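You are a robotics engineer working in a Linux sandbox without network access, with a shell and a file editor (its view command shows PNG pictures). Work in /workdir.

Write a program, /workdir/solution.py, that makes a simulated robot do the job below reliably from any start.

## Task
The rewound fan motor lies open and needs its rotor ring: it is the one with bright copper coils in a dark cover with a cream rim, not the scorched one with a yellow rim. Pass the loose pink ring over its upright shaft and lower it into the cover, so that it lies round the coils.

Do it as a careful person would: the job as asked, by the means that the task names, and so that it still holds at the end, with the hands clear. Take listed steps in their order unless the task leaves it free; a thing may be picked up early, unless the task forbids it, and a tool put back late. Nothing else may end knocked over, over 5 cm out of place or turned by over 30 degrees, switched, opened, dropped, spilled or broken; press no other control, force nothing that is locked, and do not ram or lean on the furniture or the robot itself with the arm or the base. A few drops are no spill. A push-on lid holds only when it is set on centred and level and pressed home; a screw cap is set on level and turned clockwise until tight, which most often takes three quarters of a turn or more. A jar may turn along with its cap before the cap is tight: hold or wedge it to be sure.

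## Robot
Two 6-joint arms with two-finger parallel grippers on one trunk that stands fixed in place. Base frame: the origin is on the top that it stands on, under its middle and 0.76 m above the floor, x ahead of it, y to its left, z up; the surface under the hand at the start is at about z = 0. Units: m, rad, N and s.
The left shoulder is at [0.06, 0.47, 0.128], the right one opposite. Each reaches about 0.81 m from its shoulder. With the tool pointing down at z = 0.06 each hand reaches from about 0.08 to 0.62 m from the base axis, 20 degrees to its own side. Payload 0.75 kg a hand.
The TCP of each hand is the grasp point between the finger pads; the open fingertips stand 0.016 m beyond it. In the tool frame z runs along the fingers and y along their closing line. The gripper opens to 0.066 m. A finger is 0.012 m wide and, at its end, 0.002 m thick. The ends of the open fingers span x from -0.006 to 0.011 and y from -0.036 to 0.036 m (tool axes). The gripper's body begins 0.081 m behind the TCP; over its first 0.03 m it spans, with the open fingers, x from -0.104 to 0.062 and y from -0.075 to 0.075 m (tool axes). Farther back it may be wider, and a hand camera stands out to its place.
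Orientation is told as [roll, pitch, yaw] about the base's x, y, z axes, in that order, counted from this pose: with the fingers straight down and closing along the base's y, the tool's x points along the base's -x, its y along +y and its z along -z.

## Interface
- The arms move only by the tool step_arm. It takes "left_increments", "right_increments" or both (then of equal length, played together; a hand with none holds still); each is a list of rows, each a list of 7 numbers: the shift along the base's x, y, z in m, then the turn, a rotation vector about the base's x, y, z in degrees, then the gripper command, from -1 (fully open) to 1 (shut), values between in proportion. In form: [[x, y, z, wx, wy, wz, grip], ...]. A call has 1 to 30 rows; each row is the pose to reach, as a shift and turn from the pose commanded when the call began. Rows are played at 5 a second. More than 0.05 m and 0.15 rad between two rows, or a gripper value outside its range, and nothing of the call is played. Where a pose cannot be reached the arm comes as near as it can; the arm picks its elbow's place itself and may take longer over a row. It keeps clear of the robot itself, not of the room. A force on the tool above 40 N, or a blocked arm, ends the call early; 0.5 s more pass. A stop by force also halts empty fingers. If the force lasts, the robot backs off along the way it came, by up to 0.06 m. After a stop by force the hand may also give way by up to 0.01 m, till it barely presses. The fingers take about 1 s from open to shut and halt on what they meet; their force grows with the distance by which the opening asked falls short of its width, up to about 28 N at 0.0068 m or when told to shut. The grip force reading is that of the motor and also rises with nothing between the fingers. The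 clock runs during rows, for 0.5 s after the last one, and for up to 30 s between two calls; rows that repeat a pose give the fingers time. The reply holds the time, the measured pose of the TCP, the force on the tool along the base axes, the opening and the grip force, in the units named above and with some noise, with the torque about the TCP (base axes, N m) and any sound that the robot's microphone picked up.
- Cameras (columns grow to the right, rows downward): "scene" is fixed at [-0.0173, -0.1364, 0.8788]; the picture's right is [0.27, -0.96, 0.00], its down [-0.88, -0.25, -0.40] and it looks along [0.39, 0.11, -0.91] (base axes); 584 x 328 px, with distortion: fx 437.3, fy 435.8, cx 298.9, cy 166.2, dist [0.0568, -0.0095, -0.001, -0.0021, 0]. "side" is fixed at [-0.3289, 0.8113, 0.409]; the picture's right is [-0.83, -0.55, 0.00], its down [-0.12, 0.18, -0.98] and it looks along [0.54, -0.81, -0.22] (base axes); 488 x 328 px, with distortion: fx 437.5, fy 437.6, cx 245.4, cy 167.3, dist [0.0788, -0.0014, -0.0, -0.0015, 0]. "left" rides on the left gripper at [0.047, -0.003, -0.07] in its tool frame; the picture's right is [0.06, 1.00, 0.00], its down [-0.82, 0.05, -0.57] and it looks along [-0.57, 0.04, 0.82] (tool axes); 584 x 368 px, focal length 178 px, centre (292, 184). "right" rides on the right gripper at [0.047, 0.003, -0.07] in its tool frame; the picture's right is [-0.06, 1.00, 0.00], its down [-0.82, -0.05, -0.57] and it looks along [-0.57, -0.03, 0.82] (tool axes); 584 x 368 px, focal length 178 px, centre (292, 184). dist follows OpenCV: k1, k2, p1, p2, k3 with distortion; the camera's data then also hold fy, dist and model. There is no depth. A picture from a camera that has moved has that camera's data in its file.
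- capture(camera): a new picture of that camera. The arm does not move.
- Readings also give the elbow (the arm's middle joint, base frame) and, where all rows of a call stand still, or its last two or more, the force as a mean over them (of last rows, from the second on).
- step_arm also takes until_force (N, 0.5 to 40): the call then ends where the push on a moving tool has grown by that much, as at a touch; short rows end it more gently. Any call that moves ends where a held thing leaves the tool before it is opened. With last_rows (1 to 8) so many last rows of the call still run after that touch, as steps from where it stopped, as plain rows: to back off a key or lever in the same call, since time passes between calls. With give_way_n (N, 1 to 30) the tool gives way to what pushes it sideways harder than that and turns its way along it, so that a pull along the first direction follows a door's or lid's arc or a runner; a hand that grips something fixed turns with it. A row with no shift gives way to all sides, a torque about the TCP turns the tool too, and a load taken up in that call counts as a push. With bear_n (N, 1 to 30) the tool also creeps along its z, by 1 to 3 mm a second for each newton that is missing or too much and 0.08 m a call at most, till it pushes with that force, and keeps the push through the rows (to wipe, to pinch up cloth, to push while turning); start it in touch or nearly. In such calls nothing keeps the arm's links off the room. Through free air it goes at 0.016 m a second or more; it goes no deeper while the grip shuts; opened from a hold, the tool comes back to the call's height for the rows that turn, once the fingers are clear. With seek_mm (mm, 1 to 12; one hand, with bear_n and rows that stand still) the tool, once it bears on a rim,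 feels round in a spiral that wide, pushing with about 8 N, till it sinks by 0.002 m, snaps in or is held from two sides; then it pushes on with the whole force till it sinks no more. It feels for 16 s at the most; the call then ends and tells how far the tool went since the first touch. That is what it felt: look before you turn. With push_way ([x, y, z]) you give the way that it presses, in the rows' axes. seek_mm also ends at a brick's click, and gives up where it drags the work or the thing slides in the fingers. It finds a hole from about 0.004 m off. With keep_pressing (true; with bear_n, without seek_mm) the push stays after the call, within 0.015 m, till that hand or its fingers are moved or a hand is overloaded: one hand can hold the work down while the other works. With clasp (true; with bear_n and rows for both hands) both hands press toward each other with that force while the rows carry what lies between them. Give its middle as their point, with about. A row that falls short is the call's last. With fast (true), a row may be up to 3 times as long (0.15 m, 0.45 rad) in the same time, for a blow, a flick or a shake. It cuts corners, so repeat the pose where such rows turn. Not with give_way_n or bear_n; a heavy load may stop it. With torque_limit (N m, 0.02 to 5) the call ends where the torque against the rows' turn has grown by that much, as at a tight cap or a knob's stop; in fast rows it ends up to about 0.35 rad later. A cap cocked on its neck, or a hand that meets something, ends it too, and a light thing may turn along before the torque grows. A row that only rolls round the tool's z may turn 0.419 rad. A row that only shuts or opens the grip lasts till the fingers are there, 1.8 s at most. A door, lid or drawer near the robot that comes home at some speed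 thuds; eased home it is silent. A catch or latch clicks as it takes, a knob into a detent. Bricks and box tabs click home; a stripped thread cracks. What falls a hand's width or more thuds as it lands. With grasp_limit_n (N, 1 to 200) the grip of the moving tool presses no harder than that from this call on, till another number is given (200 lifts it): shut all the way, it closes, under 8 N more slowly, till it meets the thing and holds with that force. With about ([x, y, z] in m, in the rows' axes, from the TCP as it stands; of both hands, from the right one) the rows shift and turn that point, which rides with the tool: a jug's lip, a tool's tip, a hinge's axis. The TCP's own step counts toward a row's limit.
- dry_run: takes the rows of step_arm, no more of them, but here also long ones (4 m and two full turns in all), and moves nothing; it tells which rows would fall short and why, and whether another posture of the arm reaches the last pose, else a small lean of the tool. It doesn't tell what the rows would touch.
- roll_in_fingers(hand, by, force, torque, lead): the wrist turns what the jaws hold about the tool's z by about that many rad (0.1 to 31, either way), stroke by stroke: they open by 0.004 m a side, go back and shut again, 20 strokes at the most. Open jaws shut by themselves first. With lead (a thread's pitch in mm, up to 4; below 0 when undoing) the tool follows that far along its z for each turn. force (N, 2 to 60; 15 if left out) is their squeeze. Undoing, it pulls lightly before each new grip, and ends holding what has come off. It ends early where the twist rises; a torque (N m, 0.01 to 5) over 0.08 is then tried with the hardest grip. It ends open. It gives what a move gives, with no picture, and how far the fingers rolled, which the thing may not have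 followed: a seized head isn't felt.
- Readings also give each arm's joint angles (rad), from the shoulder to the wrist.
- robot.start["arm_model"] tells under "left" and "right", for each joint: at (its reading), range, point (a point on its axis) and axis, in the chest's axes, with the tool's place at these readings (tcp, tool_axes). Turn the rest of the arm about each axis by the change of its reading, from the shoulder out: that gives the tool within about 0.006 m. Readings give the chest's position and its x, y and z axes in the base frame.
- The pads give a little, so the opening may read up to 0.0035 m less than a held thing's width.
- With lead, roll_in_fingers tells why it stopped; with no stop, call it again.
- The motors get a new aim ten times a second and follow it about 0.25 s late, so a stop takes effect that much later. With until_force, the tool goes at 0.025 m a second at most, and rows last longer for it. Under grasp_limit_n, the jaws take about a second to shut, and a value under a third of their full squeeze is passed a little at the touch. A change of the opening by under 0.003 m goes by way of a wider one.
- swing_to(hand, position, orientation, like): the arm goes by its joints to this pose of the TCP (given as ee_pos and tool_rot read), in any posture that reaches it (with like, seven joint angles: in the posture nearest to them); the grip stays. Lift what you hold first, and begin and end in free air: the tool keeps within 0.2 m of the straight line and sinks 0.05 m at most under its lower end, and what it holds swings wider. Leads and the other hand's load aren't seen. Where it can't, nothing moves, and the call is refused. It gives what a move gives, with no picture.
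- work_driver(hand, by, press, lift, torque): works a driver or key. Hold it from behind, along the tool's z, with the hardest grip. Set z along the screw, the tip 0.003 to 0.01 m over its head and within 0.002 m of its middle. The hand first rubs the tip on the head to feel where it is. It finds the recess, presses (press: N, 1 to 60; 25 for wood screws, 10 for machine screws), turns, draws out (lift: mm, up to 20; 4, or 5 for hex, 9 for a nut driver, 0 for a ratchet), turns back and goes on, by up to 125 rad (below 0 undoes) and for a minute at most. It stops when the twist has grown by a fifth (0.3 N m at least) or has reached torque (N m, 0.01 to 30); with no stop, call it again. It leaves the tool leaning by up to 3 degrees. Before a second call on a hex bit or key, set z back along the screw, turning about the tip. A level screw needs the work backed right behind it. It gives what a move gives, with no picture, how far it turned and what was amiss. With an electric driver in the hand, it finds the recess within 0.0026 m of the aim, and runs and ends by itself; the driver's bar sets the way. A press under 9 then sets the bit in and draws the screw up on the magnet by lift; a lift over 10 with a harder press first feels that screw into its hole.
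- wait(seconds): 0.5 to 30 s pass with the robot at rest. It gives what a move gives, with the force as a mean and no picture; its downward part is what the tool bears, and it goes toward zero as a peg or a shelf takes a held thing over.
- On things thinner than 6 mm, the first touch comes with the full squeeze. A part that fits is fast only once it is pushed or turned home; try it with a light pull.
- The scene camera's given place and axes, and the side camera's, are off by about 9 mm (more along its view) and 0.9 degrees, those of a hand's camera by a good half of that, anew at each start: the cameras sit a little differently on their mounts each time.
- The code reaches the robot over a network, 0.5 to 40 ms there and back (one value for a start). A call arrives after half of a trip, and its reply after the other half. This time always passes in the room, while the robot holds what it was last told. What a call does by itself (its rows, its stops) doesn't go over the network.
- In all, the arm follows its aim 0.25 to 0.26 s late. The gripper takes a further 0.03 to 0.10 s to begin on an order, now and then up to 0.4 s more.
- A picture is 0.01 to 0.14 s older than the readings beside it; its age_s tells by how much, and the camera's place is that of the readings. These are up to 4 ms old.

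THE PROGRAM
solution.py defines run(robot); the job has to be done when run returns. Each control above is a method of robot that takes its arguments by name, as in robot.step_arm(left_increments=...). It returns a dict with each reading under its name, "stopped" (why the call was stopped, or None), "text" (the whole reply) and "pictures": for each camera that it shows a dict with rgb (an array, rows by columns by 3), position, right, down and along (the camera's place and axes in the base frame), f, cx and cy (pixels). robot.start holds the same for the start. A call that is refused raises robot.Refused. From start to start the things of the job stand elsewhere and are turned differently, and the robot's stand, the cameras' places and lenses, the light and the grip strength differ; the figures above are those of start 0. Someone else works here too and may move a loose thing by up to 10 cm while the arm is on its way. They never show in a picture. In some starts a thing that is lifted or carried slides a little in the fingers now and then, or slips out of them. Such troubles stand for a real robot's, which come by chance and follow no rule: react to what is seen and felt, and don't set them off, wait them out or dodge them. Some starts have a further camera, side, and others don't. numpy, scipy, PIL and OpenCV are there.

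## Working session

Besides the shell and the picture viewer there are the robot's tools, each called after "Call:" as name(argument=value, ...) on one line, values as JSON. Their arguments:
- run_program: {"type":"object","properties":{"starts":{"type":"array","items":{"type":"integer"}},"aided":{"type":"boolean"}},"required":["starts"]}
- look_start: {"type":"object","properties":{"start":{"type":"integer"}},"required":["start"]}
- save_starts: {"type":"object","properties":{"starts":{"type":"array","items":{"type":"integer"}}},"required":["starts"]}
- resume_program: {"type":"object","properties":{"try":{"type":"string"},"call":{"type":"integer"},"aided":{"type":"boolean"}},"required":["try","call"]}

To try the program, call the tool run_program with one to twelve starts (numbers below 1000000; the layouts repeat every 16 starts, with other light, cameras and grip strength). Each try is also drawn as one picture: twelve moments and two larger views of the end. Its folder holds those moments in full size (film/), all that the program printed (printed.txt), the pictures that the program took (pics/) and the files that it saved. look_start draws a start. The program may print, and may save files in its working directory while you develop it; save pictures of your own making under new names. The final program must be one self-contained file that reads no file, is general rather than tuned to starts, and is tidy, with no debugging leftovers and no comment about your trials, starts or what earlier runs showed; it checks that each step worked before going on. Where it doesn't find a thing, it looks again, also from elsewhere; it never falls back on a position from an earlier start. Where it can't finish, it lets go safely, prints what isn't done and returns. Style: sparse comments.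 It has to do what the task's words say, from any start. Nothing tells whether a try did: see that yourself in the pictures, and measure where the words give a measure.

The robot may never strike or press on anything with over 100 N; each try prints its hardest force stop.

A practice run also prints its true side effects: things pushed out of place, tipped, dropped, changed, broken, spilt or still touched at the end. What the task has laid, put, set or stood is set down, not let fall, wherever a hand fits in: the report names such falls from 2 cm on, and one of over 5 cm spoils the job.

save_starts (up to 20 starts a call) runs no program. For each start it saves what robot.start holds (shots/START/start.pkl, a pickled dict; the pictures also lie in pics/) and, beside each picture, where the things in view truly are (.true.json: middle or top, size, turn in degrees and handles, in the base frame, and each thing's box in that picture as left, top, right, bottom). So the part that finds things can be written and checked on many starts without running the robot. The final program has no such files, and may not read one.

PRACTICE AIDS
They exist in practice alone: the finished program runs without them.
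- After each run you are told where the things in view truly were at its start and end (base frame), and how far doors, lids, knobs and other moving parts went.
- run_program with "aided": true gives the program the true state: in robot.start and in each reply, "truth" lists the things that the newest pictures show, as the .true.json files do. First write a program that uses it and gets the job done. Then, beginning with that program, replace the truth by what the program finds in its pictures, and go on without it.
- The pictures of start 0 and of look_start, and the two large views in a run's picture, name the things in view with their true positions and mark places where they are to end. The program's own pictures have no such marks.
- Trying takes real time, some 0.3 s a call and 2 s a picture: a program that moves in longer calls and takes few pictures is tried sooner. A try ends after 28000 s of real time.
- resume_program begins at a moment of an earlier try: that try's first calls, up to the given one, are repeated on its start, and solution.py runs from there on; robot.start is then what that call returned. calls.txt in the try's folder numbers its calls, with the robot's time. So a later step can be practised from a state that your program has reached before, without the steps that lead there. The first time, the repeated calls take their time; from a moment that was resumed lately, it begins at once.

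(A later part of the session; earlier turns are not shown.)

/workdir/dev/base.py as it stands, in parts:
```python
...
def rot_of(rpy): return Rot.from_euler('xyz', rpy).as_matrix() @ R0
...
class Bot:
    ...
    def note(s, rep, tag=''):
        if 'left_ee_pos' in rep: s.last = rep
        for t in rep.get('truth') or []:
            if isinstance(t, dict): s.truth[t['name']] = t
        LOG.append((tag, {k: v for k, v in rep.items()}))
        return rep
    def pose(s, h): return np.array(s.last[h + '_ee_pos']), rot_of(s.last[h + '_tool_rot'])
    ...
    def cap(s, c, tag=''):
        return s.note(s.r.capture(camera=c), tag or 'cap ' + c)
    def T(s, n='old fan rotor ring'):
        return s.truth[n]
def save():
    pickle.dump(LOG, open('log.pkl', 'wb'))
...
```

Call:
run_program(starts=[2,3,4,5,6,7], aided=true)

```text
start 2: the program ran to its end; ended at 152 s after 111 calls; force stops 1, the hardest at 40 N; side effects: none; picture: runs/010_start2/film.png
truly, at the start (base frame, m): old fan rotor ring middle [0.296, -0.187, 0.012], turned 80.0 degrees; rewound fan bottom cover middle [0.29, 0.02, 0.018], turned 90.0 degrees; rewound fan stator middle [0.29, 0.02, 0.077], turned 90.0 degrees; slot insulating paper middle [0.45, -0.212, 0.0]; leather wallet middle [0.478, -0.312, 0.014], turned 76.0 degrees; hexagonal pot middle [0.443, 0.165, 0.02], turned 96.0 degrees; thin screwdriver middle [0.421, 0.076, 0.006], turned -143.0 degrees; plastic tub middle [0.3, -0.41, 0.043], turned 90.0 degrees; combination pliers handle middle [0.37, 0.257, 0.007], turned to 0.0 degrees (shut 0.0, open 32.0); finned motor housing middle [0.542, -0.085, 0.067], turned 90.0 degrees; combination pliers middle [0.351, 0.264, 0.007], turned -144.0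 degrees; grey fan top cover middle [0.258, 0.322, 0.073], turned 130.0 degrees; grey fan stator middle [0.258, 0.322, 0.093], turned 130.0 degrees; short screwdriver middle [0.424, 0.252, 0.01], turned -128.0 degrees; grey fan bottom cover middle [0.258, 0.322, 0.034], turned 130.0 degrees; old fan top cover middle [0.603, 0.168, 0.057], turned 90.0 degrees
truly, at the end (base frame, m): old fan rotor ring middle [0.272, -0.179, 0.012], turned 97.0 degrees; rewound fan bottom cover middle [0.29, 0.02, 0.018], turned 90.0 degrees; plastic tub middle [0.3, -0.41, 0.043], turned 90.0 degrees; grey fan top cover middle [0.258, 0.322, 0.073], turned 130.0 degrees; slot insulating paper middle [0.45, -0.212, 0.0]; grey fan stator middle [0.258, 0.322, 0.093], turned 130.0 degrees; grey fan bottom cover middle [0.258, 0.322, 0.034], turned 130.0 degrees; leather wallet middle [0.478, -0.312, 0.014], turned 76.0 degrees; rewound fan stator middle [0.29, 0.02, 0.077], turned 90.0 degrees; notebook middle [0.29, 0.359, 0.008], turned 50.0 degrees; combination pliers middle [0.351, 0.264, 0.007], turned -144.0 degrees; combination pliers handle middle [0.37, 0.257, 0.007], turned to 0.0 degrees (shut 0.0, open 32.0); steel scale pan middle [0.36, 0.496, 0.056], turned 90.0 degrees; pin punch middle [0.41, 0.35, 0.004], turned -137.0 degrees; short screwdriver middle [0.424, 0.252, 0.01], turned -128.0 degrees; finned motor housing middle [0.542, -0.085, 0.067], turned 90.0 degrees
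truly, parts that move: combination pliers handle turns from 0 (shut) to 32 (open) degrees: 0 at the start, 0 to 0 on the way, 0 at the end
z0 15.4 | o9.2 f29 |  | up t9 o10.3 |  | hi t9 o10.3 | 
z0 15.8 | o10.6 f29 |  | up t3 o10.9 |  | hi t3 o10.9 | 
z0 15.5 | o9.9 f29 |  | up t1 o9.8 |  | hi t2 o9.8 | 
z0 15.7 | o9.3 f29 |  | up t9 o10.5 |  | hi t9 o10.5 | 
z0 15.4 | o9.1 f29 |  | up t10 o10.3 |  | hi t10 o10.3 |

start 3: the program ran to its end; ended at 148 s after 108 calls; force stops 0; side effects: none; picture: runs/010_start3/film.png
truly, at the start (base frame, m): old fan rotor ring middle [0.225, -0.119, 0.012], turned 81.0 degrees; rewound fan bottom cover middle [0.34, 0.12, 0.018], turned 90.0 degrees; rewound fan stator middle [0.34, 0.12, 0.077], turned 90.0 degrees; slot insulating paper middle [0.5, -0.112, 0.0]; finned motor housing middle [0.592, 0.015, 0.067], turned 90.0 degrees; plastic tub middle [0.35, -0.31, 0.043], turned 90.0 degrees; leather wallet middle [0.528, -0.212, 0.014], turned 76.0 degrees; grey fan top cover middle [0.308, 0.422, 0.073], turned 130.0 degrees; thin screwdriver middle [0.471, 0.176, 0.006], turned -143.0 degrees; hexagonal pot middle [0.493, 0.265, 0.02], turned 96.0 degrees; grey fan stator middle [0.308, 0.422, 0.093], turned 130.0 degrees; combination pliers handle middle [0.419, 0.358, 0.007], turned to 0.0 degrees (shut 0.0, open 32.0); grey fan bottom cover middle [0.308, 0.422, 0.034], turned 130.0 degrees; combination pliers middle [0.401, 0.364, 0.007], turned -144.0 degrees; short screwdriver middle [0.474, 0.352, 0.01], turned -128.0 degrees; notebook middle [0.34, 0.459, 0.008], turned 50.0 degrees
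truly, at the end (base frame, m): old fan rotor ring middle [0.227, -0.145, 0.012], turned 72.0 degrees; rewound fan bottom cover middle [0.34, 0.12, 0.018], turned 90.0 degrees; plastic tub middle [0.35, -0.31, 0.043], turned 90.0 degrees; grey fan top cover middle [0.308, 0.422, 0.073], turned 130.0 degrees; grey fan stator middle [0.308, 0.422, 0.093], turned 130.0 degrees; grey fan bottom cover middle [0.308, 0.422, 0.034], turned 130.0 degrees; rewound fan stator middle [0.34, 0.12, 0.077], turned 90.0 degrees; slot insulating paper middle [0.5, -0.112, 0.0]; combination pliers middle [0.401, 0.364, 0.007], turned -144.0 degrees; combination pliers handle middle [0.419, 0.358, 0.007], turned to 0.0 degrees (shut 0.0, open 32.0); notebook middle [0.34, 0.459, 0.008], turned 50.0 degrees; leather wallet middle [0.528, -0.212, 0.014], turned 76.0 degrees; hexagonal pot middle [0.493, 0.265, 0.02], turned 96.0 degrees; short screwdriver middle [0.474, 0.352, 0.01], turned -128.0 degrees; thin screwdriver middle [0.471, 0.176, 0.006], turned -143.0 degrees; pin punch middle [0.46, 0.45, 0.004], turned -137.0 degrees
truly, parts that move: combination pliers handle turns from 0 (shut) to 32 (open) degrees: 0 at the start, 0 to 0 on the way, 0 at the end
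z0 16.5 | o9.0 f33 |  | up t9 o9.5 |  | hi t9 o9.6 | 
z0 16.2 | o10.0 f33 |  | up t7 o9.9 |  | hi t8 o10.0 | 
z0 16.3 | o9.1 f32 |  | up t9 o9.6 |  | hi t9 o9.6 | 
z0 16.8 | o9.4 f33 |  | up t6 o9.2 |  | hi t6 o9.2 | 
z0 16.2 | o9.2 f33 |  | up t5 o9.3 |  | hi t5 o9.3 |

start 4: the program ran to its end; ended at 154 s after 110 calls; force stops 0; side effects: none; picture: runs/010_start4/film.png
truly, at the start (base frame, m): old fan rotor ring middle [0.268, -0.238, 0.012], turned -165.0 degrees; rewound fan bottom cover middle [0.34, 0.02, 0.018], turned 90.0 degrees; rewound fan stator middle [0.34, 0.02, 0.077], turned 90.0 degrees; hexagonal pot middle [0.493, 0.165, 0.02], turned 96.0 degrees; thin screwdriver middle [0.471, 0.076, 0.006], turned -143.0 degrees; grey fan top cover middle [0.308, 0.322, 0.073], turned 130.0 degrees; combination pliers handle middle [0.419, 0.258, 0.007], turned to 0.0 degrees (shut 0.0, open 32.0); grey fan stator middle [0.308, 0.322, 0.093], turned 130.0 degrees; combination pliers middle [0.401, 0.264, 0.007], turned -144.0 degrees; grey fan bottom cover middle [0.308, 0.322, 0.034], turned 130.0 degrees; short screwdriver middle [0.474, 0.252, 0.01], turned -128.0 degrees; plastic tub middle [0.35, -0.41, 0.043], turned 90.0 degrees; slot insulating paper middle [0.5, -0.212, 0.0]; notebook middle [0.34, 0.359, 0.008], turned 50.0 degrees; finned motor housing middle [0.592, -0.085, 0.067], turned 90.0 degrees; pin punch middle [0.46, 0.35, 0.004], turned -137.0 degrees
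truly, at the end (base frame, m): old fan rotor ring middle [0.245, -0.234, 0.012], turned -152.0 degrees; rewound fan bottom cover middle [0.34, 0.02, 0.018], turned 90.0 degrees; plastic tub middle [0.35, -0.41, 0.043], turned 90.0 degrees; grey fan top cover middle [0.308, 0.322, 0.073], turned 130.0 degrees; grey fan stator middle [0.308, 0.322, 0.093], turned 130.0 degrees; grey fan bottom cover middle [0.308, 0.322, 0.034], turned 130.0 degrees; notebook middle [0.34, 0.359, 0.008], turned 50.0 degrees; slot insulating paper middle [0.5, -0.212, 0.0]; combination pliers middle [0.401, 0.264, 0.007], turned -144.0 degrees; leather wallet middle [0.528, -0.312, 0.014], turned 76.0 degrees; combination pliers handle middle [0.419, 0.258, 0.007], turned to 0.0 degrees (shut 0.0, open 32.0); steel scale pan middle [0.41, 0.496, 0.056], turned 90.0 degrees; rewound fan stator middle [0.34, 0.02, 0.077], turned 90.0 degrees; pin punch middle [0.46, 0.35, 0.004], turned -137.0 degrees; wire scale middle [0.343, 0.525, 0.017], turned 70.0 degrees; short screwdriver middle [0.474, 0.252, 0.01], turned -128.0 degrees
truly, parts that move: combination pliers handle turns from 0 (shut) to 32 (open) degrees: 0 at the start, 0 to 0 on the way, 0 at the end
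z0 15.8 | o9.2 f33 |  | up t5 o9.7 |  | hi t5 o9.7 | 
z0 15.6 | o10.7 f34 |  | up t3 o10.7 |  | hi t3 o10.7 | 
z0 15.5 | o9.8 f33 |  | up t2 o9.8 |  | hi t2 o9.8 | 
z0 15.5 | o9.2 f33 |  | up t3 o9.2 |  | hi t3 o9.2 | 
z0 15.5 | o9.1 f32 |  | up t6 o9.8 |  | hi t6 o9.8 |

start 5: the program ran to its end; ended at 137 s after 104 calls; force stops 0; side effects: none; picture: runs/010_start5/film.png
truly, at the start (base frame, m): old fan rotor ring middle [0.297, -0.24, 0.012], turned -17.0 degrees; rewound fan bottom cover middle [0.34, 0.02, 0.018], turned 90.0 degrees; rewound fan stator middle [0.34, 0.02, 0.077], turned 90.0 degrees; thin screwdriver middle [0.471, 0.076, 0.006], turned -143.0 degrees; hexagonal pot middle [0.493, 0.165, 0.02], turned 96.0 degrees; grey fan top cover middle [0.308, 0.322, 0.073], turned 130.0 degrees; combination pliers handle middle [0.419, 0.258, 0.007], turned to 0.0 degrees (shut 0.0, open 32.0); grey fan stator middle [0.308, 0.322, 0.093], turned 130.0 degrees; combination pliers middle [0.401, 0.264, 0.007], turned -144.0 degrees; grey fan bottom cover middle [0.308, 0.322, 0.034], turned 130.0 degrees; short screwdriver middle [0.474, 0.252, 0.01], turned -128.0 degrees; plastic tub middle [0.35, -0.41, 0.043], turned 90.0 degrees; finned motor housing middle [0.592, -0.085, 0.067], turned 90.0 degrees; notebook middle [0.34, 0.359, 0.008], turned 50.0 degrees; slot insulating paper middle [0.5, -0.212, 0.0]; old fan top cover middle [0.653, 0.168, 0.057], turned 90.0 degrees
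truly, at the end (base frame, m): old fan rotor ring middle [0.288, -0.242, 0.012], turned -17.0 degrees; rewound fan bottom cover middle [0.34, 0.02, 0.018], turned 90.0 degrees; plastic tub middle [0.35, -0.41, 0.043], turned 90.0 degrees; grey fan top cover middle [0.308, 0.322, 0.073], turned 130.0 degrees; grey fan stator middle [0.308, 0.322, 0.093], turned 130.0 degrees; grey fan bottom cover middle [0.308, 0.322, 0.034], turned 130.0 degrees; slot insulating paper middle [0.5, -0.212, 0.0]; leather wallet middle [0.528, -0.312, 0.014], turned 76.0 degrees; notebook middle [0.34, 0.359, 0.008], turned 50.0 degrees; combination pliers middle [0.401, 0.264, 0.007], turned -144.0 degrees; combination pliers handle middle [0.419, 0.258, 0.007], turned to 0.0 degrees (shut 0.0, open 32.0); rewound fan stator middle [0.34, 0.02, 0.077], turned 90.0 degrees; steel scale pan middle [0.41, 0.496, 0.056], turned 90.0 degrees; pin punch middle [0.46, 0.35, 0.004], turned -137.0 degrees; wire scale middle [0.343, 0.525, 0.017], turned 70.0 degrees; short screwdriver middle [0.474, 0.252, 0.01], turned -128.0 degrees
truly, parts that move: combination pliers handle turns from 0 (shut) to 32 (open) degrees: 0 at the start, 0 to 0 on the way, 0 at the end
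z0 16.1 | o9.6 f33 |  | up t4 o9.6 |  | hi t4 o9.7 | 
z0 16.1 | o10.3 f33 |  | up t4 o10.3 |  | hi t4 o10.3 | 
z0 15.9 | o10.0 f33 | STOP z66 | up t0 o0.1
z0 16.2 | o9.1 f33 |  | up t5 o9.4 |  | hi t5 o9.5 | 
z0 16.1 | o9.2 f33 |  | up t6 o9.3 |  | hi t9 o10.1 |

start 6: the program ran to its end; ended at 125 s after 104 calls; force stops 0; side effects: fan rotor was dropped, not set down; old fan rotor ring was let fall 5 cm into its place; picture: runs/010_start6/film.png
truly, at the start (base frame, m): old fan rotor ring middle [0.288, -0.103, 0.012], turned -76.0 degrees; rewound fan bottom cover middle [0.34, 0.12, 0.018], turned 90.0 degrees; rewound fan stator middle [0.34, 0.12, 0.077], turned 90.0 degrees; slot insulating paper middle [0.5, -0.112, 0.0]; grey fan top cover middle [0.308, 0.422, 0.073], turned 130.0 degrees; finned motor housing middle [0.592, 0.015, 0.067], turned 90.0 degrees; thin screwdriver middle [0.471, 0.176, 0.006], turned -143.0 degrees; grey fan stator middle [0.308, 0.422, 0.093], turned 130.0 degrees; hexagonal pot middle [0.493, 0.265, 0.02], turned 96.0 degrees; combination pliers handle middle [0.419, 0.358, 0.007], turned to 0.0 degrees (shut 0.0, open 32.0); grey fan bottom cover middle [0.308, 0.422, 0.034], turned 130.0 degrees; plastic tub middle [0.35, -0.31, 0.043], turned 90.0 degrees; combination pliers middle [0.401, 0.364, 0.007], turned -144.0 degrees; leather wallet middle [0.528, -0.212, 0.014], turned 76.0 degrees; short screwdriver middle [0.474, 0.352, 0.01], turned -128.0 degrees; notebook middle [0.34, 0.459, 0.008], turned 50.0 degrees
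truly, at the end (base frame, m): old fan rotor ring middle [0.258, -0.201, 0.012], turned -84.0 degrees; rewound fan bottom cover middle [0.34, 0.12, 0.018], turned 90.0 degrees; plastic tub middle [0.35, -0.31, 0.043], turned 90.0 degrees; grey fan top cover middle [0.308, 0.422, 0.073], turned 130.0 degrees; grey fan stator middle [0.308, 0.422, 0.093], turned 130.0 degrees; grey fan bottom cover middle [0.308, 0.422, 0.034], turned 130.0 degrees; rewound fan stator middle [0.34, 0.12, 0.077], turned 90.0 degrees; combination pliers middle [0.401, 0.364, 0.007], turned -144.0 degrees; combination pliers handle middle [0.419, 0.358, 0.007], turned to 0.0 degrees (shut 0.0, open 32.0); leather wallet middle [0.528, -0.212, 0.014], turned 76.0 degrees; notebook middle [0.34, 0.459, 0.008], turned 50.0 degrees; slot insulating paper middle [0.5, -0.112, 0.0]; hexagonal pot middle [0.493, 0.265, 0.02], turned 96.0 degrees; short screwdriver middle [0.474, 0.352, 0.01], turned -128.0 degrees; thin screwdriver middle [0.471, 0.176, 0.006], turned -143.0 degrees; pin punch middle [0.46, 0.45, 0.004], turned -137.0 degrees
truly, parts that move: combination pliers handle turns from 0 (shut) to 32 (open) degrees: 0 at the start, 0 to 0 on the way, 0 at the end
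z0 15.9 | o9.2 f30 |  | up t12 o10.1 |  | hi t12 o10.2 | 
z0 15.9 | o10.6 f31 |  | up t9 o10.9 | STOP z117 | hi t0 o0.0 | 
z0 16.1 | o10.3 f30 |  | up t9 o10.9 |  | hi t12 o11.8 | 
z0 16.1 | o10.1 f30 | STOP z64 | up t0 o0.1
z0 15.8 | o9.4 f30 |  | up t11 o10.0 |  | hi t58 o24.3 | STOP z138

start 7: the program ran to its end; ended at 148 s after 109 calls; force stops 0; side effects: none; picture: runs/010_start7/film.png
truly, at the start (base frame, m): old fan rotor ring middle [0.281, -0.229, 0.012], turned -118.0 degrees; rewound fan bottom cover middle [0.34, 0.02, 0.018], turned 90.0 degrees; rewound fan stator middle [0.34, 0.02, 0.077], turned 90.0 degrees; thin screwdriver middle [0.471, 0.076, 0.006], turned -143.0 degrees; hexagonal pot middle [0.493, 0.165, 0.02], turned 96.0 degrees; combination pliers handle middle [0.419, 0.258, 0.007], turned to 0.0 degrees (shut 0.0, open 32.0); grey fan top cover middle [0.308, 0.322, 0.073], turned 130.0 degrees; combination pliers middle [0.401, 0.264, 0.007], turned -144.0 degrees; grey fan stator middle [0.308, 0.322, 0.093], turned 130.0 degrees; grey fan bottom cover middle [0.308, 0.322, 0.034], turned 130.0 degrees; short screwdriver middle [0.474, 0.252, 0.01], turned -128.0 degrees; finned motor housing middle [0.592, -0.085, 0.067], turned 90.0 degrees; plastic tub middle [0.35, -0.41, 0.043], turned 90.0 degrees; slot insulating paper middle [0.5, -0.212, 0.0]; notebook middle [0.34, 0.359, 0.008], turned 50.0 degrees; old fan top cover middle [0.653, 0.168, 0.057], turned 90.0 degrees
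truly, at the end (base frame, m): old fan rotor ring middle [0.274, -0.21, 0.012], turned -101.0 degrees; rewound fan bottom cover middle [0.34, 0.02, 0.018], turned 90.0 degrees; plastic tub middle [0.35, -0.41, 0.043], turned 90.0 degrees; grey fan top cover middle [0.308, 0.322, 0.073], turned 130.0 degrees; grey fan stator middle [0.308, 0.322, 0.093], turned 130.0 degrees; grey fan bottom cover middle [0.308, 0.322, 0.034], turned 130.0 degrees; slot insulating paper middle [0.5, -0.212, 0.0]; leather wallet middle [0.528, -0.312, 0.014], turned 76.0 degrees; notebook middle [0.34, 0.359, 0.008], turned 50.0 degrees; rewound fan stator middle [0.34, 0.02, 0.077], turned 90.0 degrees; combination pliers middle [0.401, 0.264, 0.007], turned -144.0 degrees; combination pliers handle middle [0.419, 0.258, 0.007], turned to 0.0 degrees (shut 0.0, open 32.0); steel scale pan middle [0.41, 0.496, 0.056], turned 90.0 degrees; pin punch middle [0.46, 0.35, 0.004], turned -137.0 degrees; wire scale middle [0.343, 0.525, 0.017], turned 70.0 degrees; tare key middle [0.254, 0.558, 0.021], slid to -0.0 (shut 0.0, open 0.002)
truly, parts that move: combination pliers handle turns from 0 (shut) to 32 (open) degrees: 0 at the start, 0 to 0 on the way, 0 at the end; tare key slides from 0 (shut) to 2 (open) mm: -0 at the start, -0 to -0 on the way, -0 at the end
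z0 16.0 | o9.3 f29 |  | up t13 o10.5 |  | hi t13 o10.6 | 
z0 15.8 | o10.7 f29 |  | up t4 o10.5 |  | hi t4 o10.5 | 
z0 16.3 | o9.7 f29 |  | up t6 o9.6 |  | hi t6 o9.6 | 
z0 16.2 | o9.5 f29 |  | up t12 o10.6 |  | hi t12 o10.6 | 
z0 16.2 | o9.6 f29 |  | up t12 o10.4 |  | hi t12 o10.4 |
```

```bash
cd /workdir; python3 - <<'E'
import pickle,numpy as np,json
s=pickle.load(open('shots/0/start.pkl','rb'))
print(s.keys())
for h in ('left','right'):
    m=s['arm_model'][h]
    for k,v in m.items():
        if isinstance(v,list) and isinstance(v[0],dict):
            for j in v: print(j)
        else: print(k,v)
for i in range(16):
    t=json.load(open([f for f in __import__('glob').glob(f'shots/{i}/pics/*scene*.true.json')][0]))
    t=t if isinstance(t,list) else t.get('things',t)
    d={x['name']:x for x in t}
    print(i,d['rewound fan bottom cover']['centre'][:2],d['old fan rotor ring']['centre'][:2], 'side' in pickle.load(open(f'shots/{i}/start.pkl','rb'))['pictures'])
E
```

```text
dict_keys(['stopped', 'text', 'clock', 'left_ee_pos', 'left_tool_rot', 'left_ft_force', 'left_wrist_torque', 'left_opening', 'left_finger_force', 'left_joint angles', 'left_elbow', 'right_ee_pos', 'right_tool_rot', 'right_ft_force', 'right_wrist_torque', 'right_opening', 'right_finger_force', 'right_joint angles', 'right_elbow', 'chest position', 'chest axes', 'pictures', 'arm_model'])
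at [0.93707, 0.46338, 0.0, 0.93916, -0.00105, 1.75406, 0.9348]
range [[-3.05433, 3.05433], [-1.81514, 1.22173], [0.0, 0.0], [0.03491, 3.10669], [-3.05433, 3.05433], [-1.8326, 2.19911], [-3.05433, 3.05433]]
point [[0.06, 0.47, -0.048], [0.06, 0.47, 0.0], [0.06, 0.47, 0.0], [0.171, 0.319, 0.2418], [0.2877, 0.1601, 0.2752], [0.3461, 0.0807, 0.292], [0.3453, 0.082, 0.1873]]
axis [[0.0, 0.0, -1.0], [0.8058, 0.5922, 0.0], [0.0, 0.0, 0.0], [0.8058, 0.5922, 0.0], [-0.5838, 0.7944, -0.1674], [0.8057, 0.5923, 0.0011], [0.0081, -0.0128, 0.9999]]
slides [False, False, False, False, False, False, False]
tcp [0.3446, 0.0832, 0.0923]
tool_axes [[-1.0, 0.0012, 0.0073], [0.0013, 0.9999, 0.0128], [-0.0073, 0.0128, -0.9999]]
at [0.67317, -0.02077, 0.0, 1.61478, -0.00105, 1.55893, 0.67143]
range [[-3.05433, 3.05433], [-1.81514, 1.22173], [0.0, 0.0], [0.03491, 3.10669], [-3.05433, 3.05433], [-1.8326, 2.19911], [-3.05433, 3.05433]]
point [[0.06, -0.47, -0.048], [0.06, -0.47, 0.0], [0.06, -0.47, 0.0], [0.1017, -0.4368, 0.3012], [0.258, -0.3121, 0.2966], [0.3362, -0.2497, 0.2942], [0.3353, -0.2506, 0.1895]]
axis [[0.0, 0.0, 1.0], [-0.6235, 0.7818, 0.0], [0.0, 0.0, 0.0], [-0.6235, 0.7818, 0.0], [0.7816, 0.6234, -0.0232], [-0.6235, 0.7818, -0.0011], [-0.0081, -0.0079, -0.9999]]
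slides [False, False, False, False, False, False, False]
tcp [0.3346, -0.2513, 0.0945]
tool_axes [[-1.0, -0.001, 0.0073], [-0.0011, 1.0, -0.0079], [-0.0073, -0.0079, -0.9999]]
0 [0.34, 0.02] [0.351, -0.204] True
1 [0.34, 0.07] [0.311, -0.136] True
2 [0.29, 0.02] [0.296, -0.187] True
3 [0.34, 0.12] [0.225, -0.119] True
4 [0.34, 0.02] [0.268, -0.238] True
5 [0.34, 0.02] [0.297, -0.24] True
6 [0.34, 0.12] [0.288, -0.103] True
7 [0.34, 0.02] [0.281, -0.229] True
8 [0.34, 0.17] [0.266, -0.108] True
9 [0.29, 0.07] [0.306, -0.132] True
10 [0.34, 0.12] [0.204, -0.101] True
11 [0.34, 0.02] [0.35, -0.199] True
12 [0.29, 0.02] [0.262, -0.187] True
13 [0.34, 0.07] [0.267, -0.175] True
14 [0.34, 0.07] [0.292, -0.18] True
15 [0.34, 0.07] [0.215, -0.177] True
```

View /workdir/runs/010_start6/film.png

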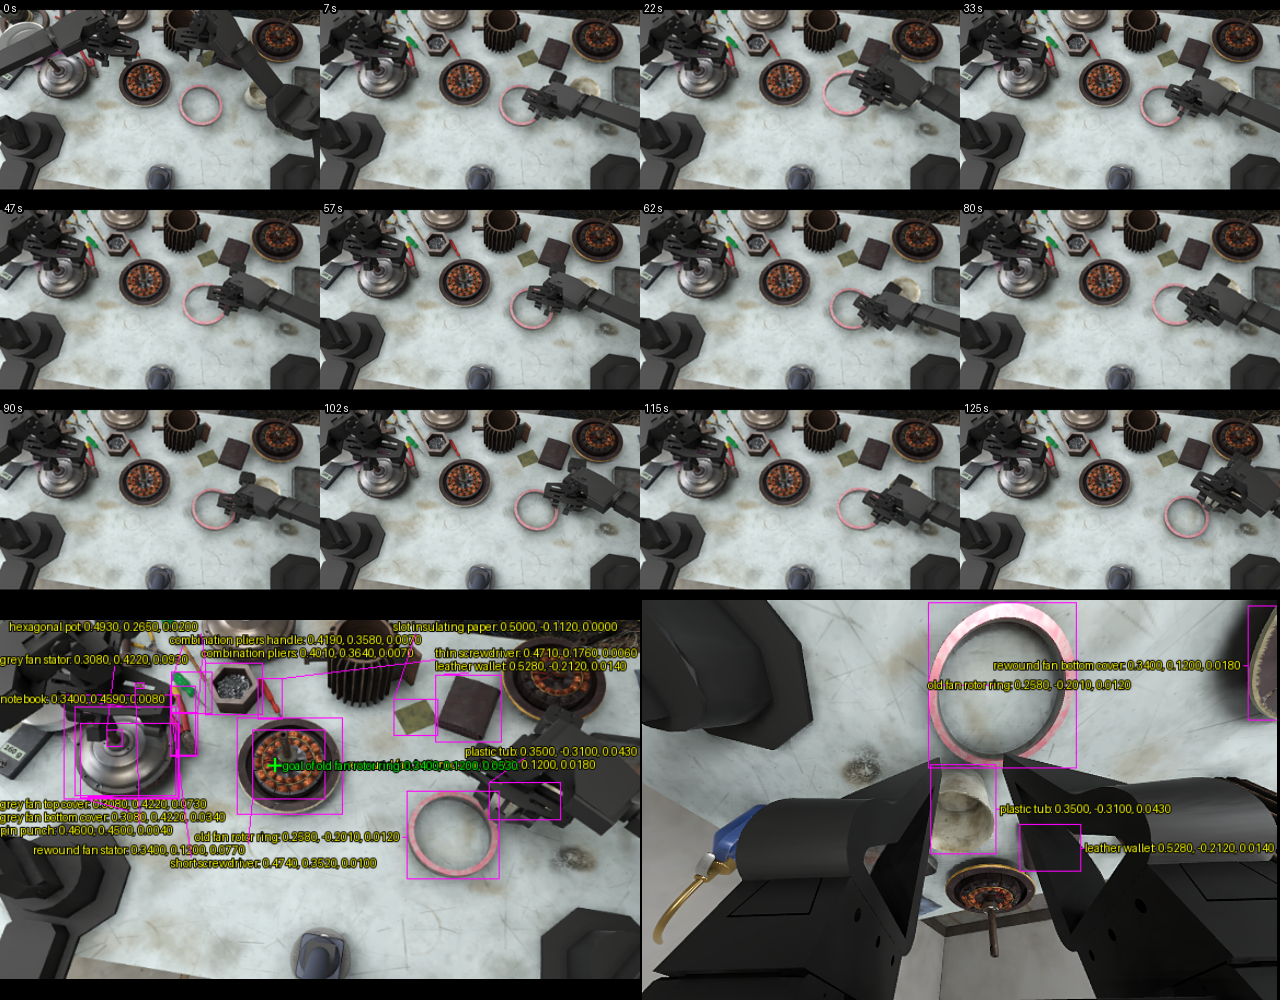

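```bash
cd /workdir; cat > dev/e10.py <<'E'
def grip_pose(h, c, az, roll, z):
    e = np.array([np.cos(az), np.sin(az), 0]); t = np.cross([0, 0, 1], e)
    yaw = az - np.pi / 2 if h == 'left' else az + np.pi / 2
    R = Rot.from_rotvec(t * roll).as_matrix() @ rot_of([0, 0, yaw])
    p = np.array([c[0], c[1], z]) + 0.075 * e
    return p, R
def both(b, D, step=0.03, grip=None, hold=0, **kw):
    n = int(max(1, *[max(np.ceil(np.linalg.norm(d) / step), np.ceil(np.linalg.norm(w) / 0.12)) for d, w in D.values()]))
    a = {}
    for h, (d, w) in D.items():
        if grip is not None: b.grip[h] = grip
        rows = [[float(x) for x in (*(np.array(d) * k / n), *np.degrees(np.array(w) * k / n), b.grip[h])] for k in range(1, n + 1)]
        a[h + '_increments'] = rows + [rows[-1]] * hold
    r = b.note(b.r.step_arm(**a, **kw))
    if r['stopped']: print('   stop', r['stopped'][:80], r['left_ee_pos'], r['right_ee_pos'])
    return r
def go2(b, P, it=1, **kw):
    for _ in range(it):
        r = both(b, {h: (p - b.pose(h)[0], Rot.from_matrix(R @ b.pose(h)[1].T).as_rotvec()) for h, (p, R) in P.items()}, **kw)
    return r
def run(robot):
    b = Bot(robot); H = ('left', 'right'); Z = np.zeros(3)
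    def rep(tag):
        b.cap('right', tag); t = b.T(); l = b.last
        return '%s z%.0f t%d o%.1f/%.1f F%s/%s' % (tag, 1000 * t['centre'][2], t['tilt'], 1000 * l['left_opening'], 1000 * l['right_opening'], np.round(l['left_ft_force']), np.round(l['right_ft_force']))
    def mv(d, step=0.01): return both(b, {h: (d, Z) for h in H}, step=step)
    try:
        for k in range(5):
            AZ = {'left': np.radians(115), 'right': np.radians(-65)}; roll = np.radians(15)
            def P(z): return {h: grip_pose(h, b.T()['centre'], AZ[h], roll, z) for h in H}
            if k == 0: go2(b, P(0.2), grip=0.0)
            b.cap('right'); go2(b, P(0.07), it=2, grip=0.0)
            b.cap('right'); go2(b, P(0.07)); go2(b, P(0.026), it=2, step=0.01)
            if k == 0: b.cap('scene'); b.cap('left')
            both(b, {h: (Z, Z) for h in H}, grip=1, hold=4)
            s = [rep('shut'), 'f%.0f' % b.last['right_finger_force']]
            mv([0, 0, 0.17]); s.append(rep('up'))
            if k == 0: b.cap('scene'); b.cap('left')
            mv([0.02, 0.15, 0]); s.append(rep('mv')); mv([-0.02, -0.15, 0]); s.append(rep('bk'))
            mv([0, 0, -0.17])
            print(' | '.join(s))
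            both(b, {h: (Z, Z) for h in H}, grip=0, hold=2); mv([0, 0, 0.05], 0.02)
    finally:
        save()
E
cat dev/base.py dev/e10.py > solution.py
```

```text
(no output)
```

Call:
run_program(starts=[6,1], aided=true)

```text
start 6: the program ran to its end; ended at 124 s after 95 calls; force stops 2, the hardest at 62 N; side effects: none; picture: runs/011_start6/film.png
truly, at the start (base frame, m): old fan rotor ring middle [0.288, -0.103, 0.012], turned -76.0 degrees; rewound fan bottom cover middle [0.34, 0.12, 0.018], turned 90.0 degrees; rewound fan stator middle [0.34, 0.12, 0.077], turned 90.0 degrees; slot insulating paper middle [0.5, -0.112, 0.0]; grey fan top cover middle [0.308, 0.422, 0.073], turned 130.0 degrees; finned motor housing middle [0.592, 0.015, 0.067], turned 90.0 degrees; thin screwdriver middle [0.471, 0.176, 0.006], turned -143.0 degrees; grey fan stator middle [0.308, 0.422, 0.093], turned 130.0 degrees; hexagonal pot middle [0.493, 0.265, 0.02], turned 96.0 degrees; combination pliers handle middle [0.419, 0.358, 0.007], turned to 0.0 degrees (shut 0.0, open 32.0); grey fan bottom cover middle [0.308, 0.422, 0.034], turned 130.0 degrees; plastic tub middle [0.35, -0.31, 0.043], turned 90.0 degrees; combination pliers middle [0.401, 0.364, 0.007], turned -144.0 degrees; leather wallet middle [0.528, -0.212, 0.014], turned 76.0 degrees; short screwdriver middle [0.474, 0.352, 0.01], turned -128.0 degrees; notebook middle [0.34, 0.459, 0.008], turned 50.0 degrees
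truly, at the end (base frame, m): old fan rotor ring middle [0.306, -0.123, 0.012], turned -77.0 degrees; rewound fan bottom cover middle [0.34, 0.12, 0.018], turned 90.0 degrees; plastic tub middle [0.361, -0.337, 0.043], turned 86.0 degrees; rewound fan stator middle [0.34, 0.12, 0.077], turned 90.0 degrees; slot insulating paper middle [0.5, -0.112, 0.0]; leather wallet middle [0.528, -0.212, 0.014], turned 76.0 degrees; finned motor housing middle [0.592, 0.015, 0.067], turned 90.0 degrees; burnt fan stator middle [0.61, -0.37, 0.077], turned 110.0 degrees; burnt fan bottom cover middle [0.61, -0.37, 0.018], turned 110.0 degrees; thin screwdriver middle [0.471, 0.176, 0.006], turned -143.0 degrees; parts tray middle [0.43, -0.55, 0.013], turned 90.0 degrees; hexagonal pot middle [0.493, 0.265, 0.02], turned 96.0 degrees; combination pliers handle middle [0.419, 0.358, 0.007], turned to 0.0 degrees (shut 0.0, open 32.0); combination pliers middle [0.401, 0.364, 0.007], turned -144.0 degrees
truly, parts that move: combination pliers handle turns from 0 (shut) to 32 (open) degrees: 0 at the start, 0 to 0 on the way, 0 at the end
shut z12 t0 o13.7/11.8 F[-2.  4.  5.]/[ 5.  3. 22.] | f30 | up z150 t3 o10.8/11.9 F[ -1.   4. -13.]/[  1.  -0. -10.] | mv z163 t1 o11.4/10.6 F[ 10. -16.  -2.]/[-12. -20.  -6.] | bk z162 t7 o14.1/9.3 F[ -8.  27. -13.]/[12.  9.  2.]
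   stop stopped in row 2 (left hand): the force on the tool passed its limit at 40 N (th [0.254, -0.0375, 0.0404] [0.3289, -0.183, 0.0306]
   stop stopped in row 9 (right hand): the held thing left the tool; the commanded pose  [0.2547, -0.0367, 0.0945] [0.3298, -0.183, 0.094]
   stop stopped in row 10 (right hand): the force on the tool passed its limit at 62 N ( [0.2551, -0.0414, 0.041] [0.3401, -0.178, 0.0419]
shut z12 t0 o0.0/11.2 F[-0.  2.  1.]/[-2.  0.  4.] | f31 | up z12 t0 o0.0/0.0 F[ 2. -9.  4.]/[2. 0. 5.] | mv z12 t0 o0.0/0.0 F[  8. -15.  -1.]/[-10. -14.  -2.] | bk z12 t0 o0.0/0.0 F[-7. 19. -3.]/[10. 10. -2.]
shut z12 t0 o14.4/13.3 F[-4.  6.  8.]/[-4. -7.  4.] | f30 | up z155 t4 o10.9/12.8 F[ -2.  10. -12.]/[ -1.  -2. -11.] | mv z166 t4 o10.8/12.0 F[ 12. -12.   1.]/[-15. -21.  -9.] | bk z165 t5 o13.1/10.4 F[ -8.  28. -10.]/[11.  8.  0.]
shut z12 t0 o13.9/12.4 F[-3.  8.  5.]/[-7. -7.  2.] | f30 | up z160 t4 o11.2/12.8 F[ -3.  10. -13.]/[-0. -1. -9.] | mv z167 t6 o10.6/13.2 F[ 11. -15.   2.]/[-14. -19. -10.] | bk z166 t2 o12.7/10.9 F[ -9.  27. -10.]/[13.  8. -1.]
shut z12 t0 o13.9/12.4 F[-4. 10.  6.]/[-6. -8.  2.] | f30 | up z156 t4 o11.3/12.3 F[ -5.  14. -13.]/[ 1. -0. -9.] | mv z166 t5 o10.9/12.4 F[ 11. -15.   0.]/[-14. -19.  -8.] | bk z167 t6 o13.3/10.5 F[-10.  30. -12.]/[13.  7.  0.]

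start 1: the program ran to its end; ended at 127 s after 95 calls; force stops 0; side effects: fan rotor was dropped, not set down; old fan rotor ring was let fall 9 cm into its place; picture: runs/011_start1/film.png
truly, at the start (base frame, m): old fan rotor ring middle [0.311, -0.136, 0.012], turned -7.0 degrees; rewound fan bottom cover middle [0.34, 0.07, 0.018], turned 90.0 degrees; rewound fan stator middle [0.34, 0.07, 0.077], turned 90.0 degrees; thin screwdriver middle [0.471, 0.126, 0.006], turned -143.0 degrees; hexagonal pot middle [0.493, 0.215, 0.02], turned 96.0 degrees; slot insulating paper middle [0.5, -0.162, 0.0]; grey fan top cover middle [0.308, 0.372, 0.073], turned 130.0 degrees; plastic tub middle [0.35, -0.36, 0.043], turned 90.0 degrees; combination pliers handle middle [0.42, 0.307, 0.007], turned to 0.0 degrees (shut 0.0, open 32.0); grey fan stator middle [0.308, 0.372, 0.093], turned 130.0 degrees; combination pliers middle [0.401, 0.314, 0.007], turned -144.0 degrees; grey fan bottom cover middle [0.308, 0.372, 0.034], turned 130.0 degrees; leather wallet middle [0.528, -0.262, 0.014], turned 76.0 degrees; finned motor housing middle [0.592, -0.035, 0.067], turned 90.0 degrees; short screwdriver middle [0.474, 0.302, 0.01], turned -128.0 degrees; notebook middle [0.34, 0.409, 0.008], turned 50.0 degrees
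truly, at the end (base frame, m): old fan rotor ring middle [0.247, -0.093, 0.012], turned -31.0 degrees; rewound fan bottom cover middle [0.34, 0.07, 0.018], turned 90.0 degrees; rewound fan stator middle [0.34, 0.07, 0.078], turned 90.0 degrees; plastic tub middle [0.35, -0.36, 0.043], turned 90.0 degrees; slot insulating paper middle [0.5, -0.162, 0.0]; leather wallet middle [0.528, -0.262, 0.014], turned 76.0 degrees; thin screwdriver middle [0.471, 0.126, 0.006], turned -143.0 degrees; finned motor housing middle [0.592, -0.035, 0.067], turned 90.0 degrees; hexagonal pot middle [0.493, 0.215, 0.02], turned 96.0 degrees; combination pliers handle middle [0.42, 0.307, 0.007], turned to 0.0 degrees (shut 0.0, open 32.0); combination pliers middle [0.401, 0.314, 0.007], turned -144.0 degrees; grey fan stator middle [0.308, 0.372, 0.093], turned 130.0 degrees; grey fan top cover middle [0.308, 0.372, 0.073], turned 130.0 degrees; grey fan bottom cover middle [0.308, 0.372, 0.034], turned 130.0 degrees; burnt fan stator middle [0.61, -0.42, 0.077], turned 110.0 degrees; burnt fan bottom cover middle [0.61, -0.42, 0.018], turned 110.0 degrees
truly, parts that move: combination pliers handle turns from 0 (shut) to 32 (open) degrees: 0 at the start, 0 to 0 on the way, 0 at the end
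   stop stopped in row 5 (left hand): the held thing left the tool; the commanded pose i [0.2162, 0.064, 0.1961] [0.2833, -0.0701, 0.1706]
shut z12 t0 o11.5/12.5 F[-4. 14.  4.]/[ 2. -2.  7.] | f21 | up z160 t4 o10.2/12.7 F[-2.  8. -9.]/[ -0.  -3. -12.] | mv z169 t2 o10.3/12.2 F[  4. -13.   2.]/[-10. -18. -10.] | bk z20 t6 o0.1/0.0 F[  5. -15.   4.]/[ -9. -14.  -5.]
shut z12 t0 o12.1/12.6 F[-2.  5.  6.]/[3. 1. 7.] | f21 | up z158 t4 o10.6/12.5 F[ 0. -1. -9.]/[ -0.   0. -12.] | mv z169 t3 o10.8/12.6 F[  6. -14.  -0.]/[-12. -20. -10.] | bk z168 t2 o12.2/11.2 F[-5. 17. -8.]/[11. 13. -0.]
shut z12 t0 o12.3/11.9 F[-2.  7.  5.]/[-1. -4.  7.] | f21 | up z157 t2 o11.0/11.9 F[ -0.  -1. -10.]/[ -0.   0. -12.] | mv z169 t2 o11.4/11.8 F[  7. -15.  -1.]/[-11. -18. -10.] | bk z168 t4 o12.8/10.6 F[ -4.  17. -10.]/[10. 13.  1.]
   stop stopped in row 14 (left hand): the held thing left the tool; the commanded pose  [0.2085, -0.0115, 0.0738] [0.2714, -0.1566, 0.0686]
shut z12 t0 o12.1/12.2 F[-1.  7.  5.]/[ 1. -1.  5.] | f21 | up z157 t4 o10.7/13.1 F[  0.   0. -10.]/[ -1.   0. -12.] | mv z166 t4 o10.8/13.1 F[  6. -13.   0.]/[-12. -20. -11.] | bk z165 t2 o10.6/11.5 F[-4. 17. -8.]/[12. 14. -1.]
shut z12 t0 o12.0/12.5 F[0. 1. 6.]/[5. 2. 4.] | f21 | up z159 t4 o10.8/13.1 F[ -0.  -1. -10.]/[  0.   2. -12.] | mv z166 t3 o10.8/12.3 F[  7. -14.  -0.]/[-12. -18. -11.] | bk z166 t2 o11.3/11.2 F[-4. 18. -8.]/[10. 13. -0.]
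```

```bash
cd /workdir; python3 - <<'E'
import pickle,numpy as np
L=pickle.load(open('runs/011_start1/log.pkl','rb'))
for i,(tag,r) in enumerate(L):
    if not(10<i<24 or i>68): continue
    t=[t for t in r.get('truth') or [] if t['name']=='old fan rotor ring']
    if 'right_ee_pos' in r: print(i,r['clock'],r['left_ee_pos'],r['right_ee_pos'],r['left_opening'],r['right_opening'],r['left_finger_force'],r['right_finger_force'],(r['stopped'] or '')[:60], [l for l in r['text'].split('\n') if 'sound' in l.lower() or 'thud' in l.lower()])
    elif t: print(i,'   ',t[0]['centre'],t[0]['tilt'])
print(L[20][1]['text'])
E
```

```text
11 9.8 [0.1997, -0.0574, 0.0314] [0.2656, -0.1976, 0.0244] 0.0115 0.0125 21.2 21.0  []
12     [0.233, -0.128, 0.012] 0
13 13.8 [0.1997, -0.0612, 0.1782] [0.2647, -0.1993, 0.1765] 0.0102 0.0127 21.5 20.9  []
14     [0.233, -0.132, 0.16] 4
15     [0.233, -0.132, 0.16] 4
16     [0.233, -0.132, 0.16] 4
17 17.6 [0.221, 0.0867, 0.1911] [0.2856, -0.0501, 0.1843] 0.0103 0.0122 20.7 21.4  []
18     [0.255, 0.016, 0.169] 2
19 19.0 [0.2162, 0.064, 0.1961] [0.2833, -0.0701, 0.1706] 0.0001 0.0 16.8 16.6 stopped in row 5 (left hand): the held thing left the tool;  []
20     [0.235, -0.078, 0.02] 6
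21 22.9 [0.2166, 0.0671, 0.0403] [0.2841, -0.0694, 0.015] 0.0001 0.0 16.4 16.3  []
22 25.1 [0.2165, 0.0677, 0.0394] [0.2777, -0.0559, 0.0191] 0.0331 0.0296 0.0 0.1  []
23 26.2 [0.2143, 0.0716, 0.0704] [0.2793, -0.0729, 0.0343] 0.0331 0.0331 0.0 0.1  []
69 88.4 [0.2088, -0.0136, 0.1666] [0.2717, -0.1508, 0.1731] 0.0107 0.0131 21.1 20.8  []
70     [0.241, -0.084, 0.157] 4
71 92.1 [0.2297, 0.1345, 0.1828] [0.2928, -0.0019, 0.1833] 0.0108 0.0131 20.8 21.5  []
72     [0.263, 0.065, 0.166] 4
73 95.9 [0.2097, -0.0109, 0.1895] [0.2739, -0.1487, 0.1773] 0.0106 0.0115 20.8 20.8  []
74     [0.244, -0.081, 0.165] 2
75 99.1 [0.2085, -0.0115, 0.0738] [0.2714, -0.1566, 0.0686] 0.0001 0.0138 15.9 20.8 stopped in row 14 (left hand): the held thing left the tool; []
76 100.6 [0.2084, -0.0117, 0.0751] [0.2725, -0.1556, 0.07] 0.0334 0.0327 0.0 0.1  []
77 101.7 [0.2086, -0.013, 0.1176] [0.2732, -0.1537, 0.1173] 0.0334 0.0327 0.1 0.2  []
78     [0.245, -0.091, 0.012] 0
79 102.8 [0.2125, -0.0245, 0.094] [0.2785, -0.1568, 0.0865] 0.0334 0.0327 0.0 0.1  []
80 103.6 [0.2136, -0.023, 0.0701] [0.2766, -0.159, 0.0709] 0.0334 0.0327 0.1 0.2  []
81     [0.245, -0.091, 0.012] 0
82 104.3 [0.2134, -0.0216, 0.0665] [0.2764, -0.1593, 0.0684] 0.0334 0.0327 0.2 0.0  []
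83 105.8 [0.2148, -0.0247, 0.0292] [0.2781, -0.1579, 0.0271] 0.0334 0.0327 0.0 0.0  []
84 106.5 [0.2143, -0.0231, 0.0254] [0.2764, -0.1604, 0.0233] 0.0334 0.0327 0.0 0.2  []
85 108.7 [0.2135, -0.0223, 0.0242] [0.2772, -0.1626, 0.022] 0.012 0.0125 20.7 21.2  []
86     [0.247, -0.092, 0.012] 0
87 112.6 [0.2123, -0.0234, 0.1668] [0.2755, -0.1607, 0.1729] 0.0108 0.0131 20.5 21.1  []
88     [0.246, -0.093, 0.159] 4
89 116.4 [0.2326, 0.1243, 0.1815] [0.2958, -0.0116, 0.184] 0.0108 0.0123 21.5 20.9  []
90     [0.267, 0.055, 0.166] 3
91 120.1 [0.2136, -0.0208, 0.1891] [0.2777, -0.1586, 0.1786] 0.0113 0.0112 20.9 20.6  []
92     [0.248, -0.09, 0.166] 2
93 124.0 [0.2139, -0.0221, 0.0327] [0.2772, -0.1632, 0.0283] 0.011 0.0125 21.2 20.8  []
94 126.2 [0.2139, -0.0224, 0.0328] [0.277, -0.1628, 0.0285] 0.0333 0.0329 0.2 0.2  []
95 127.3 [0.2124, -0.017, 0.0512] [0.2729, -0.1637, 0.0592] 0.0333 0.0329 0.1 0.0  []
taken
```

View /workdir/runs/011_start1/film.png

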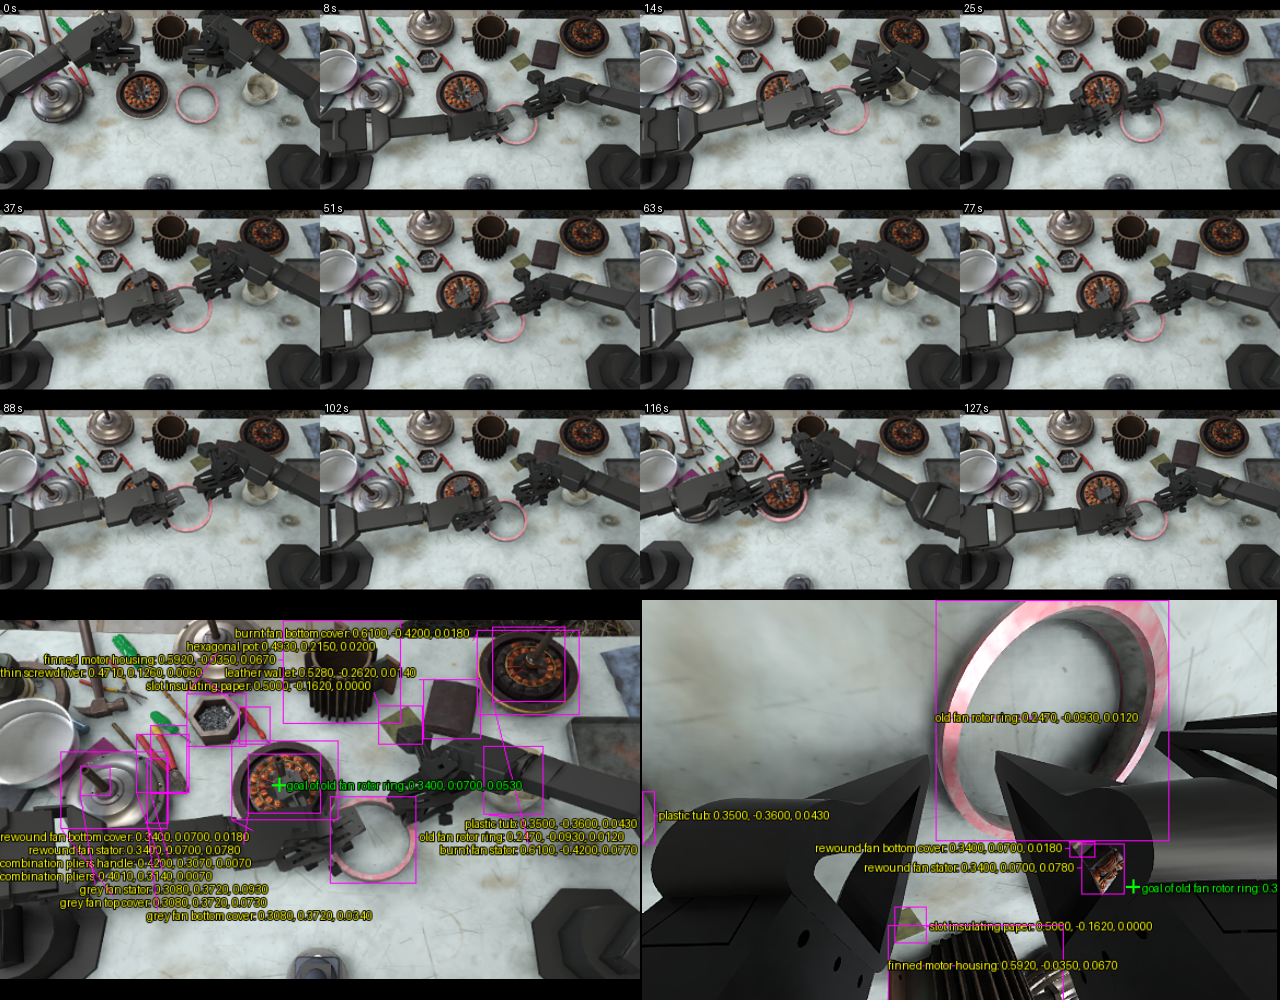

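```bash
cd /workdir; python3 - <<'E'
s=open('dev/e10.py').read()
open('dev/two.py','w').write(s[:s.index('def run(robot)')])
E
cat > dev/e11.py <<'E'
def run(robot):
    b = Bot(robot); H = ('left', 'right'); Z = np.zeros(3)
    M = np.array(b.T('rewound fan bottom cover')['centre'])
    def rep(tag, cam='right'):
        b.cap(cam, tag); t = b.T(); l = b.last
        print('%s %s t%d z%.0f/%.0f o%.1f/%.1f F%s/%s' % (tag, 1000 * (t['centre'] - M * [1, 1, 0]), t['tilt'], 1000 * l['left_ee_pos'][2], 1000 * l['right_ee_pos'][2], 1000 * l['left_opening'], 1000 * l['right_opening'], np.round(l['left_ft_force']), np.round(l['right_ft_force'])))
    def mv(d, step=0.01): return both(b, {h: (d, Z) for h in H}, step=step)
    def ctr(z=None):
        d = M - b.T()['centre']; d[2] = 0 if z is None else z - b.T()['centre'][2]
        mv(d)
    try:
        AZ = {'left': np.radians(115), 'right': np.radians(-65)}; roll = np.radians(12)
        def P(z): return {h: grip_pose(h, b.T()['centre'], AZ[h], roll, z) for h in H}
        go2(b, P(0.2), grip=0.0)
        b.cap('right'); go2(b, P(0.07), it=2, grip=0.0)
        b.cap('right'); go2(b, P(0.07)); go2(b, P(0.024), it=2, step=0.01)
        both(b, {h: (Z, Z) for h in H}, grip=1, hold=4); rep('shut')
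        mv([0, 0, 0.18]); rep('up'); ctr(); rep('over'); ctr(); rep('over'); b.cap('left'); b.cap('scene')
        ctr(0.11); rep('mid'); ctr(0.085); rep('low'); ctr(); rep('low'); ctr(); rep('low'); b.cap('left'); b.cap('scene')
        for k in range(9):
            mv([0, 0, -0.005]); rep('dn')
        b.cap('left'); b.cap('scene')
        both(b, {h: (Z, Z) for h in H}, grip=0.45, hold=2); rep('open'); mv([0, 0, 0.04], 0.01); rep('clear'); b.cap('left'); b.cap('scene')
    finally:
        save()
E
cat dev/base.py dev/two.py dev/e11.py > solution.py
```

```text
(no output)
```

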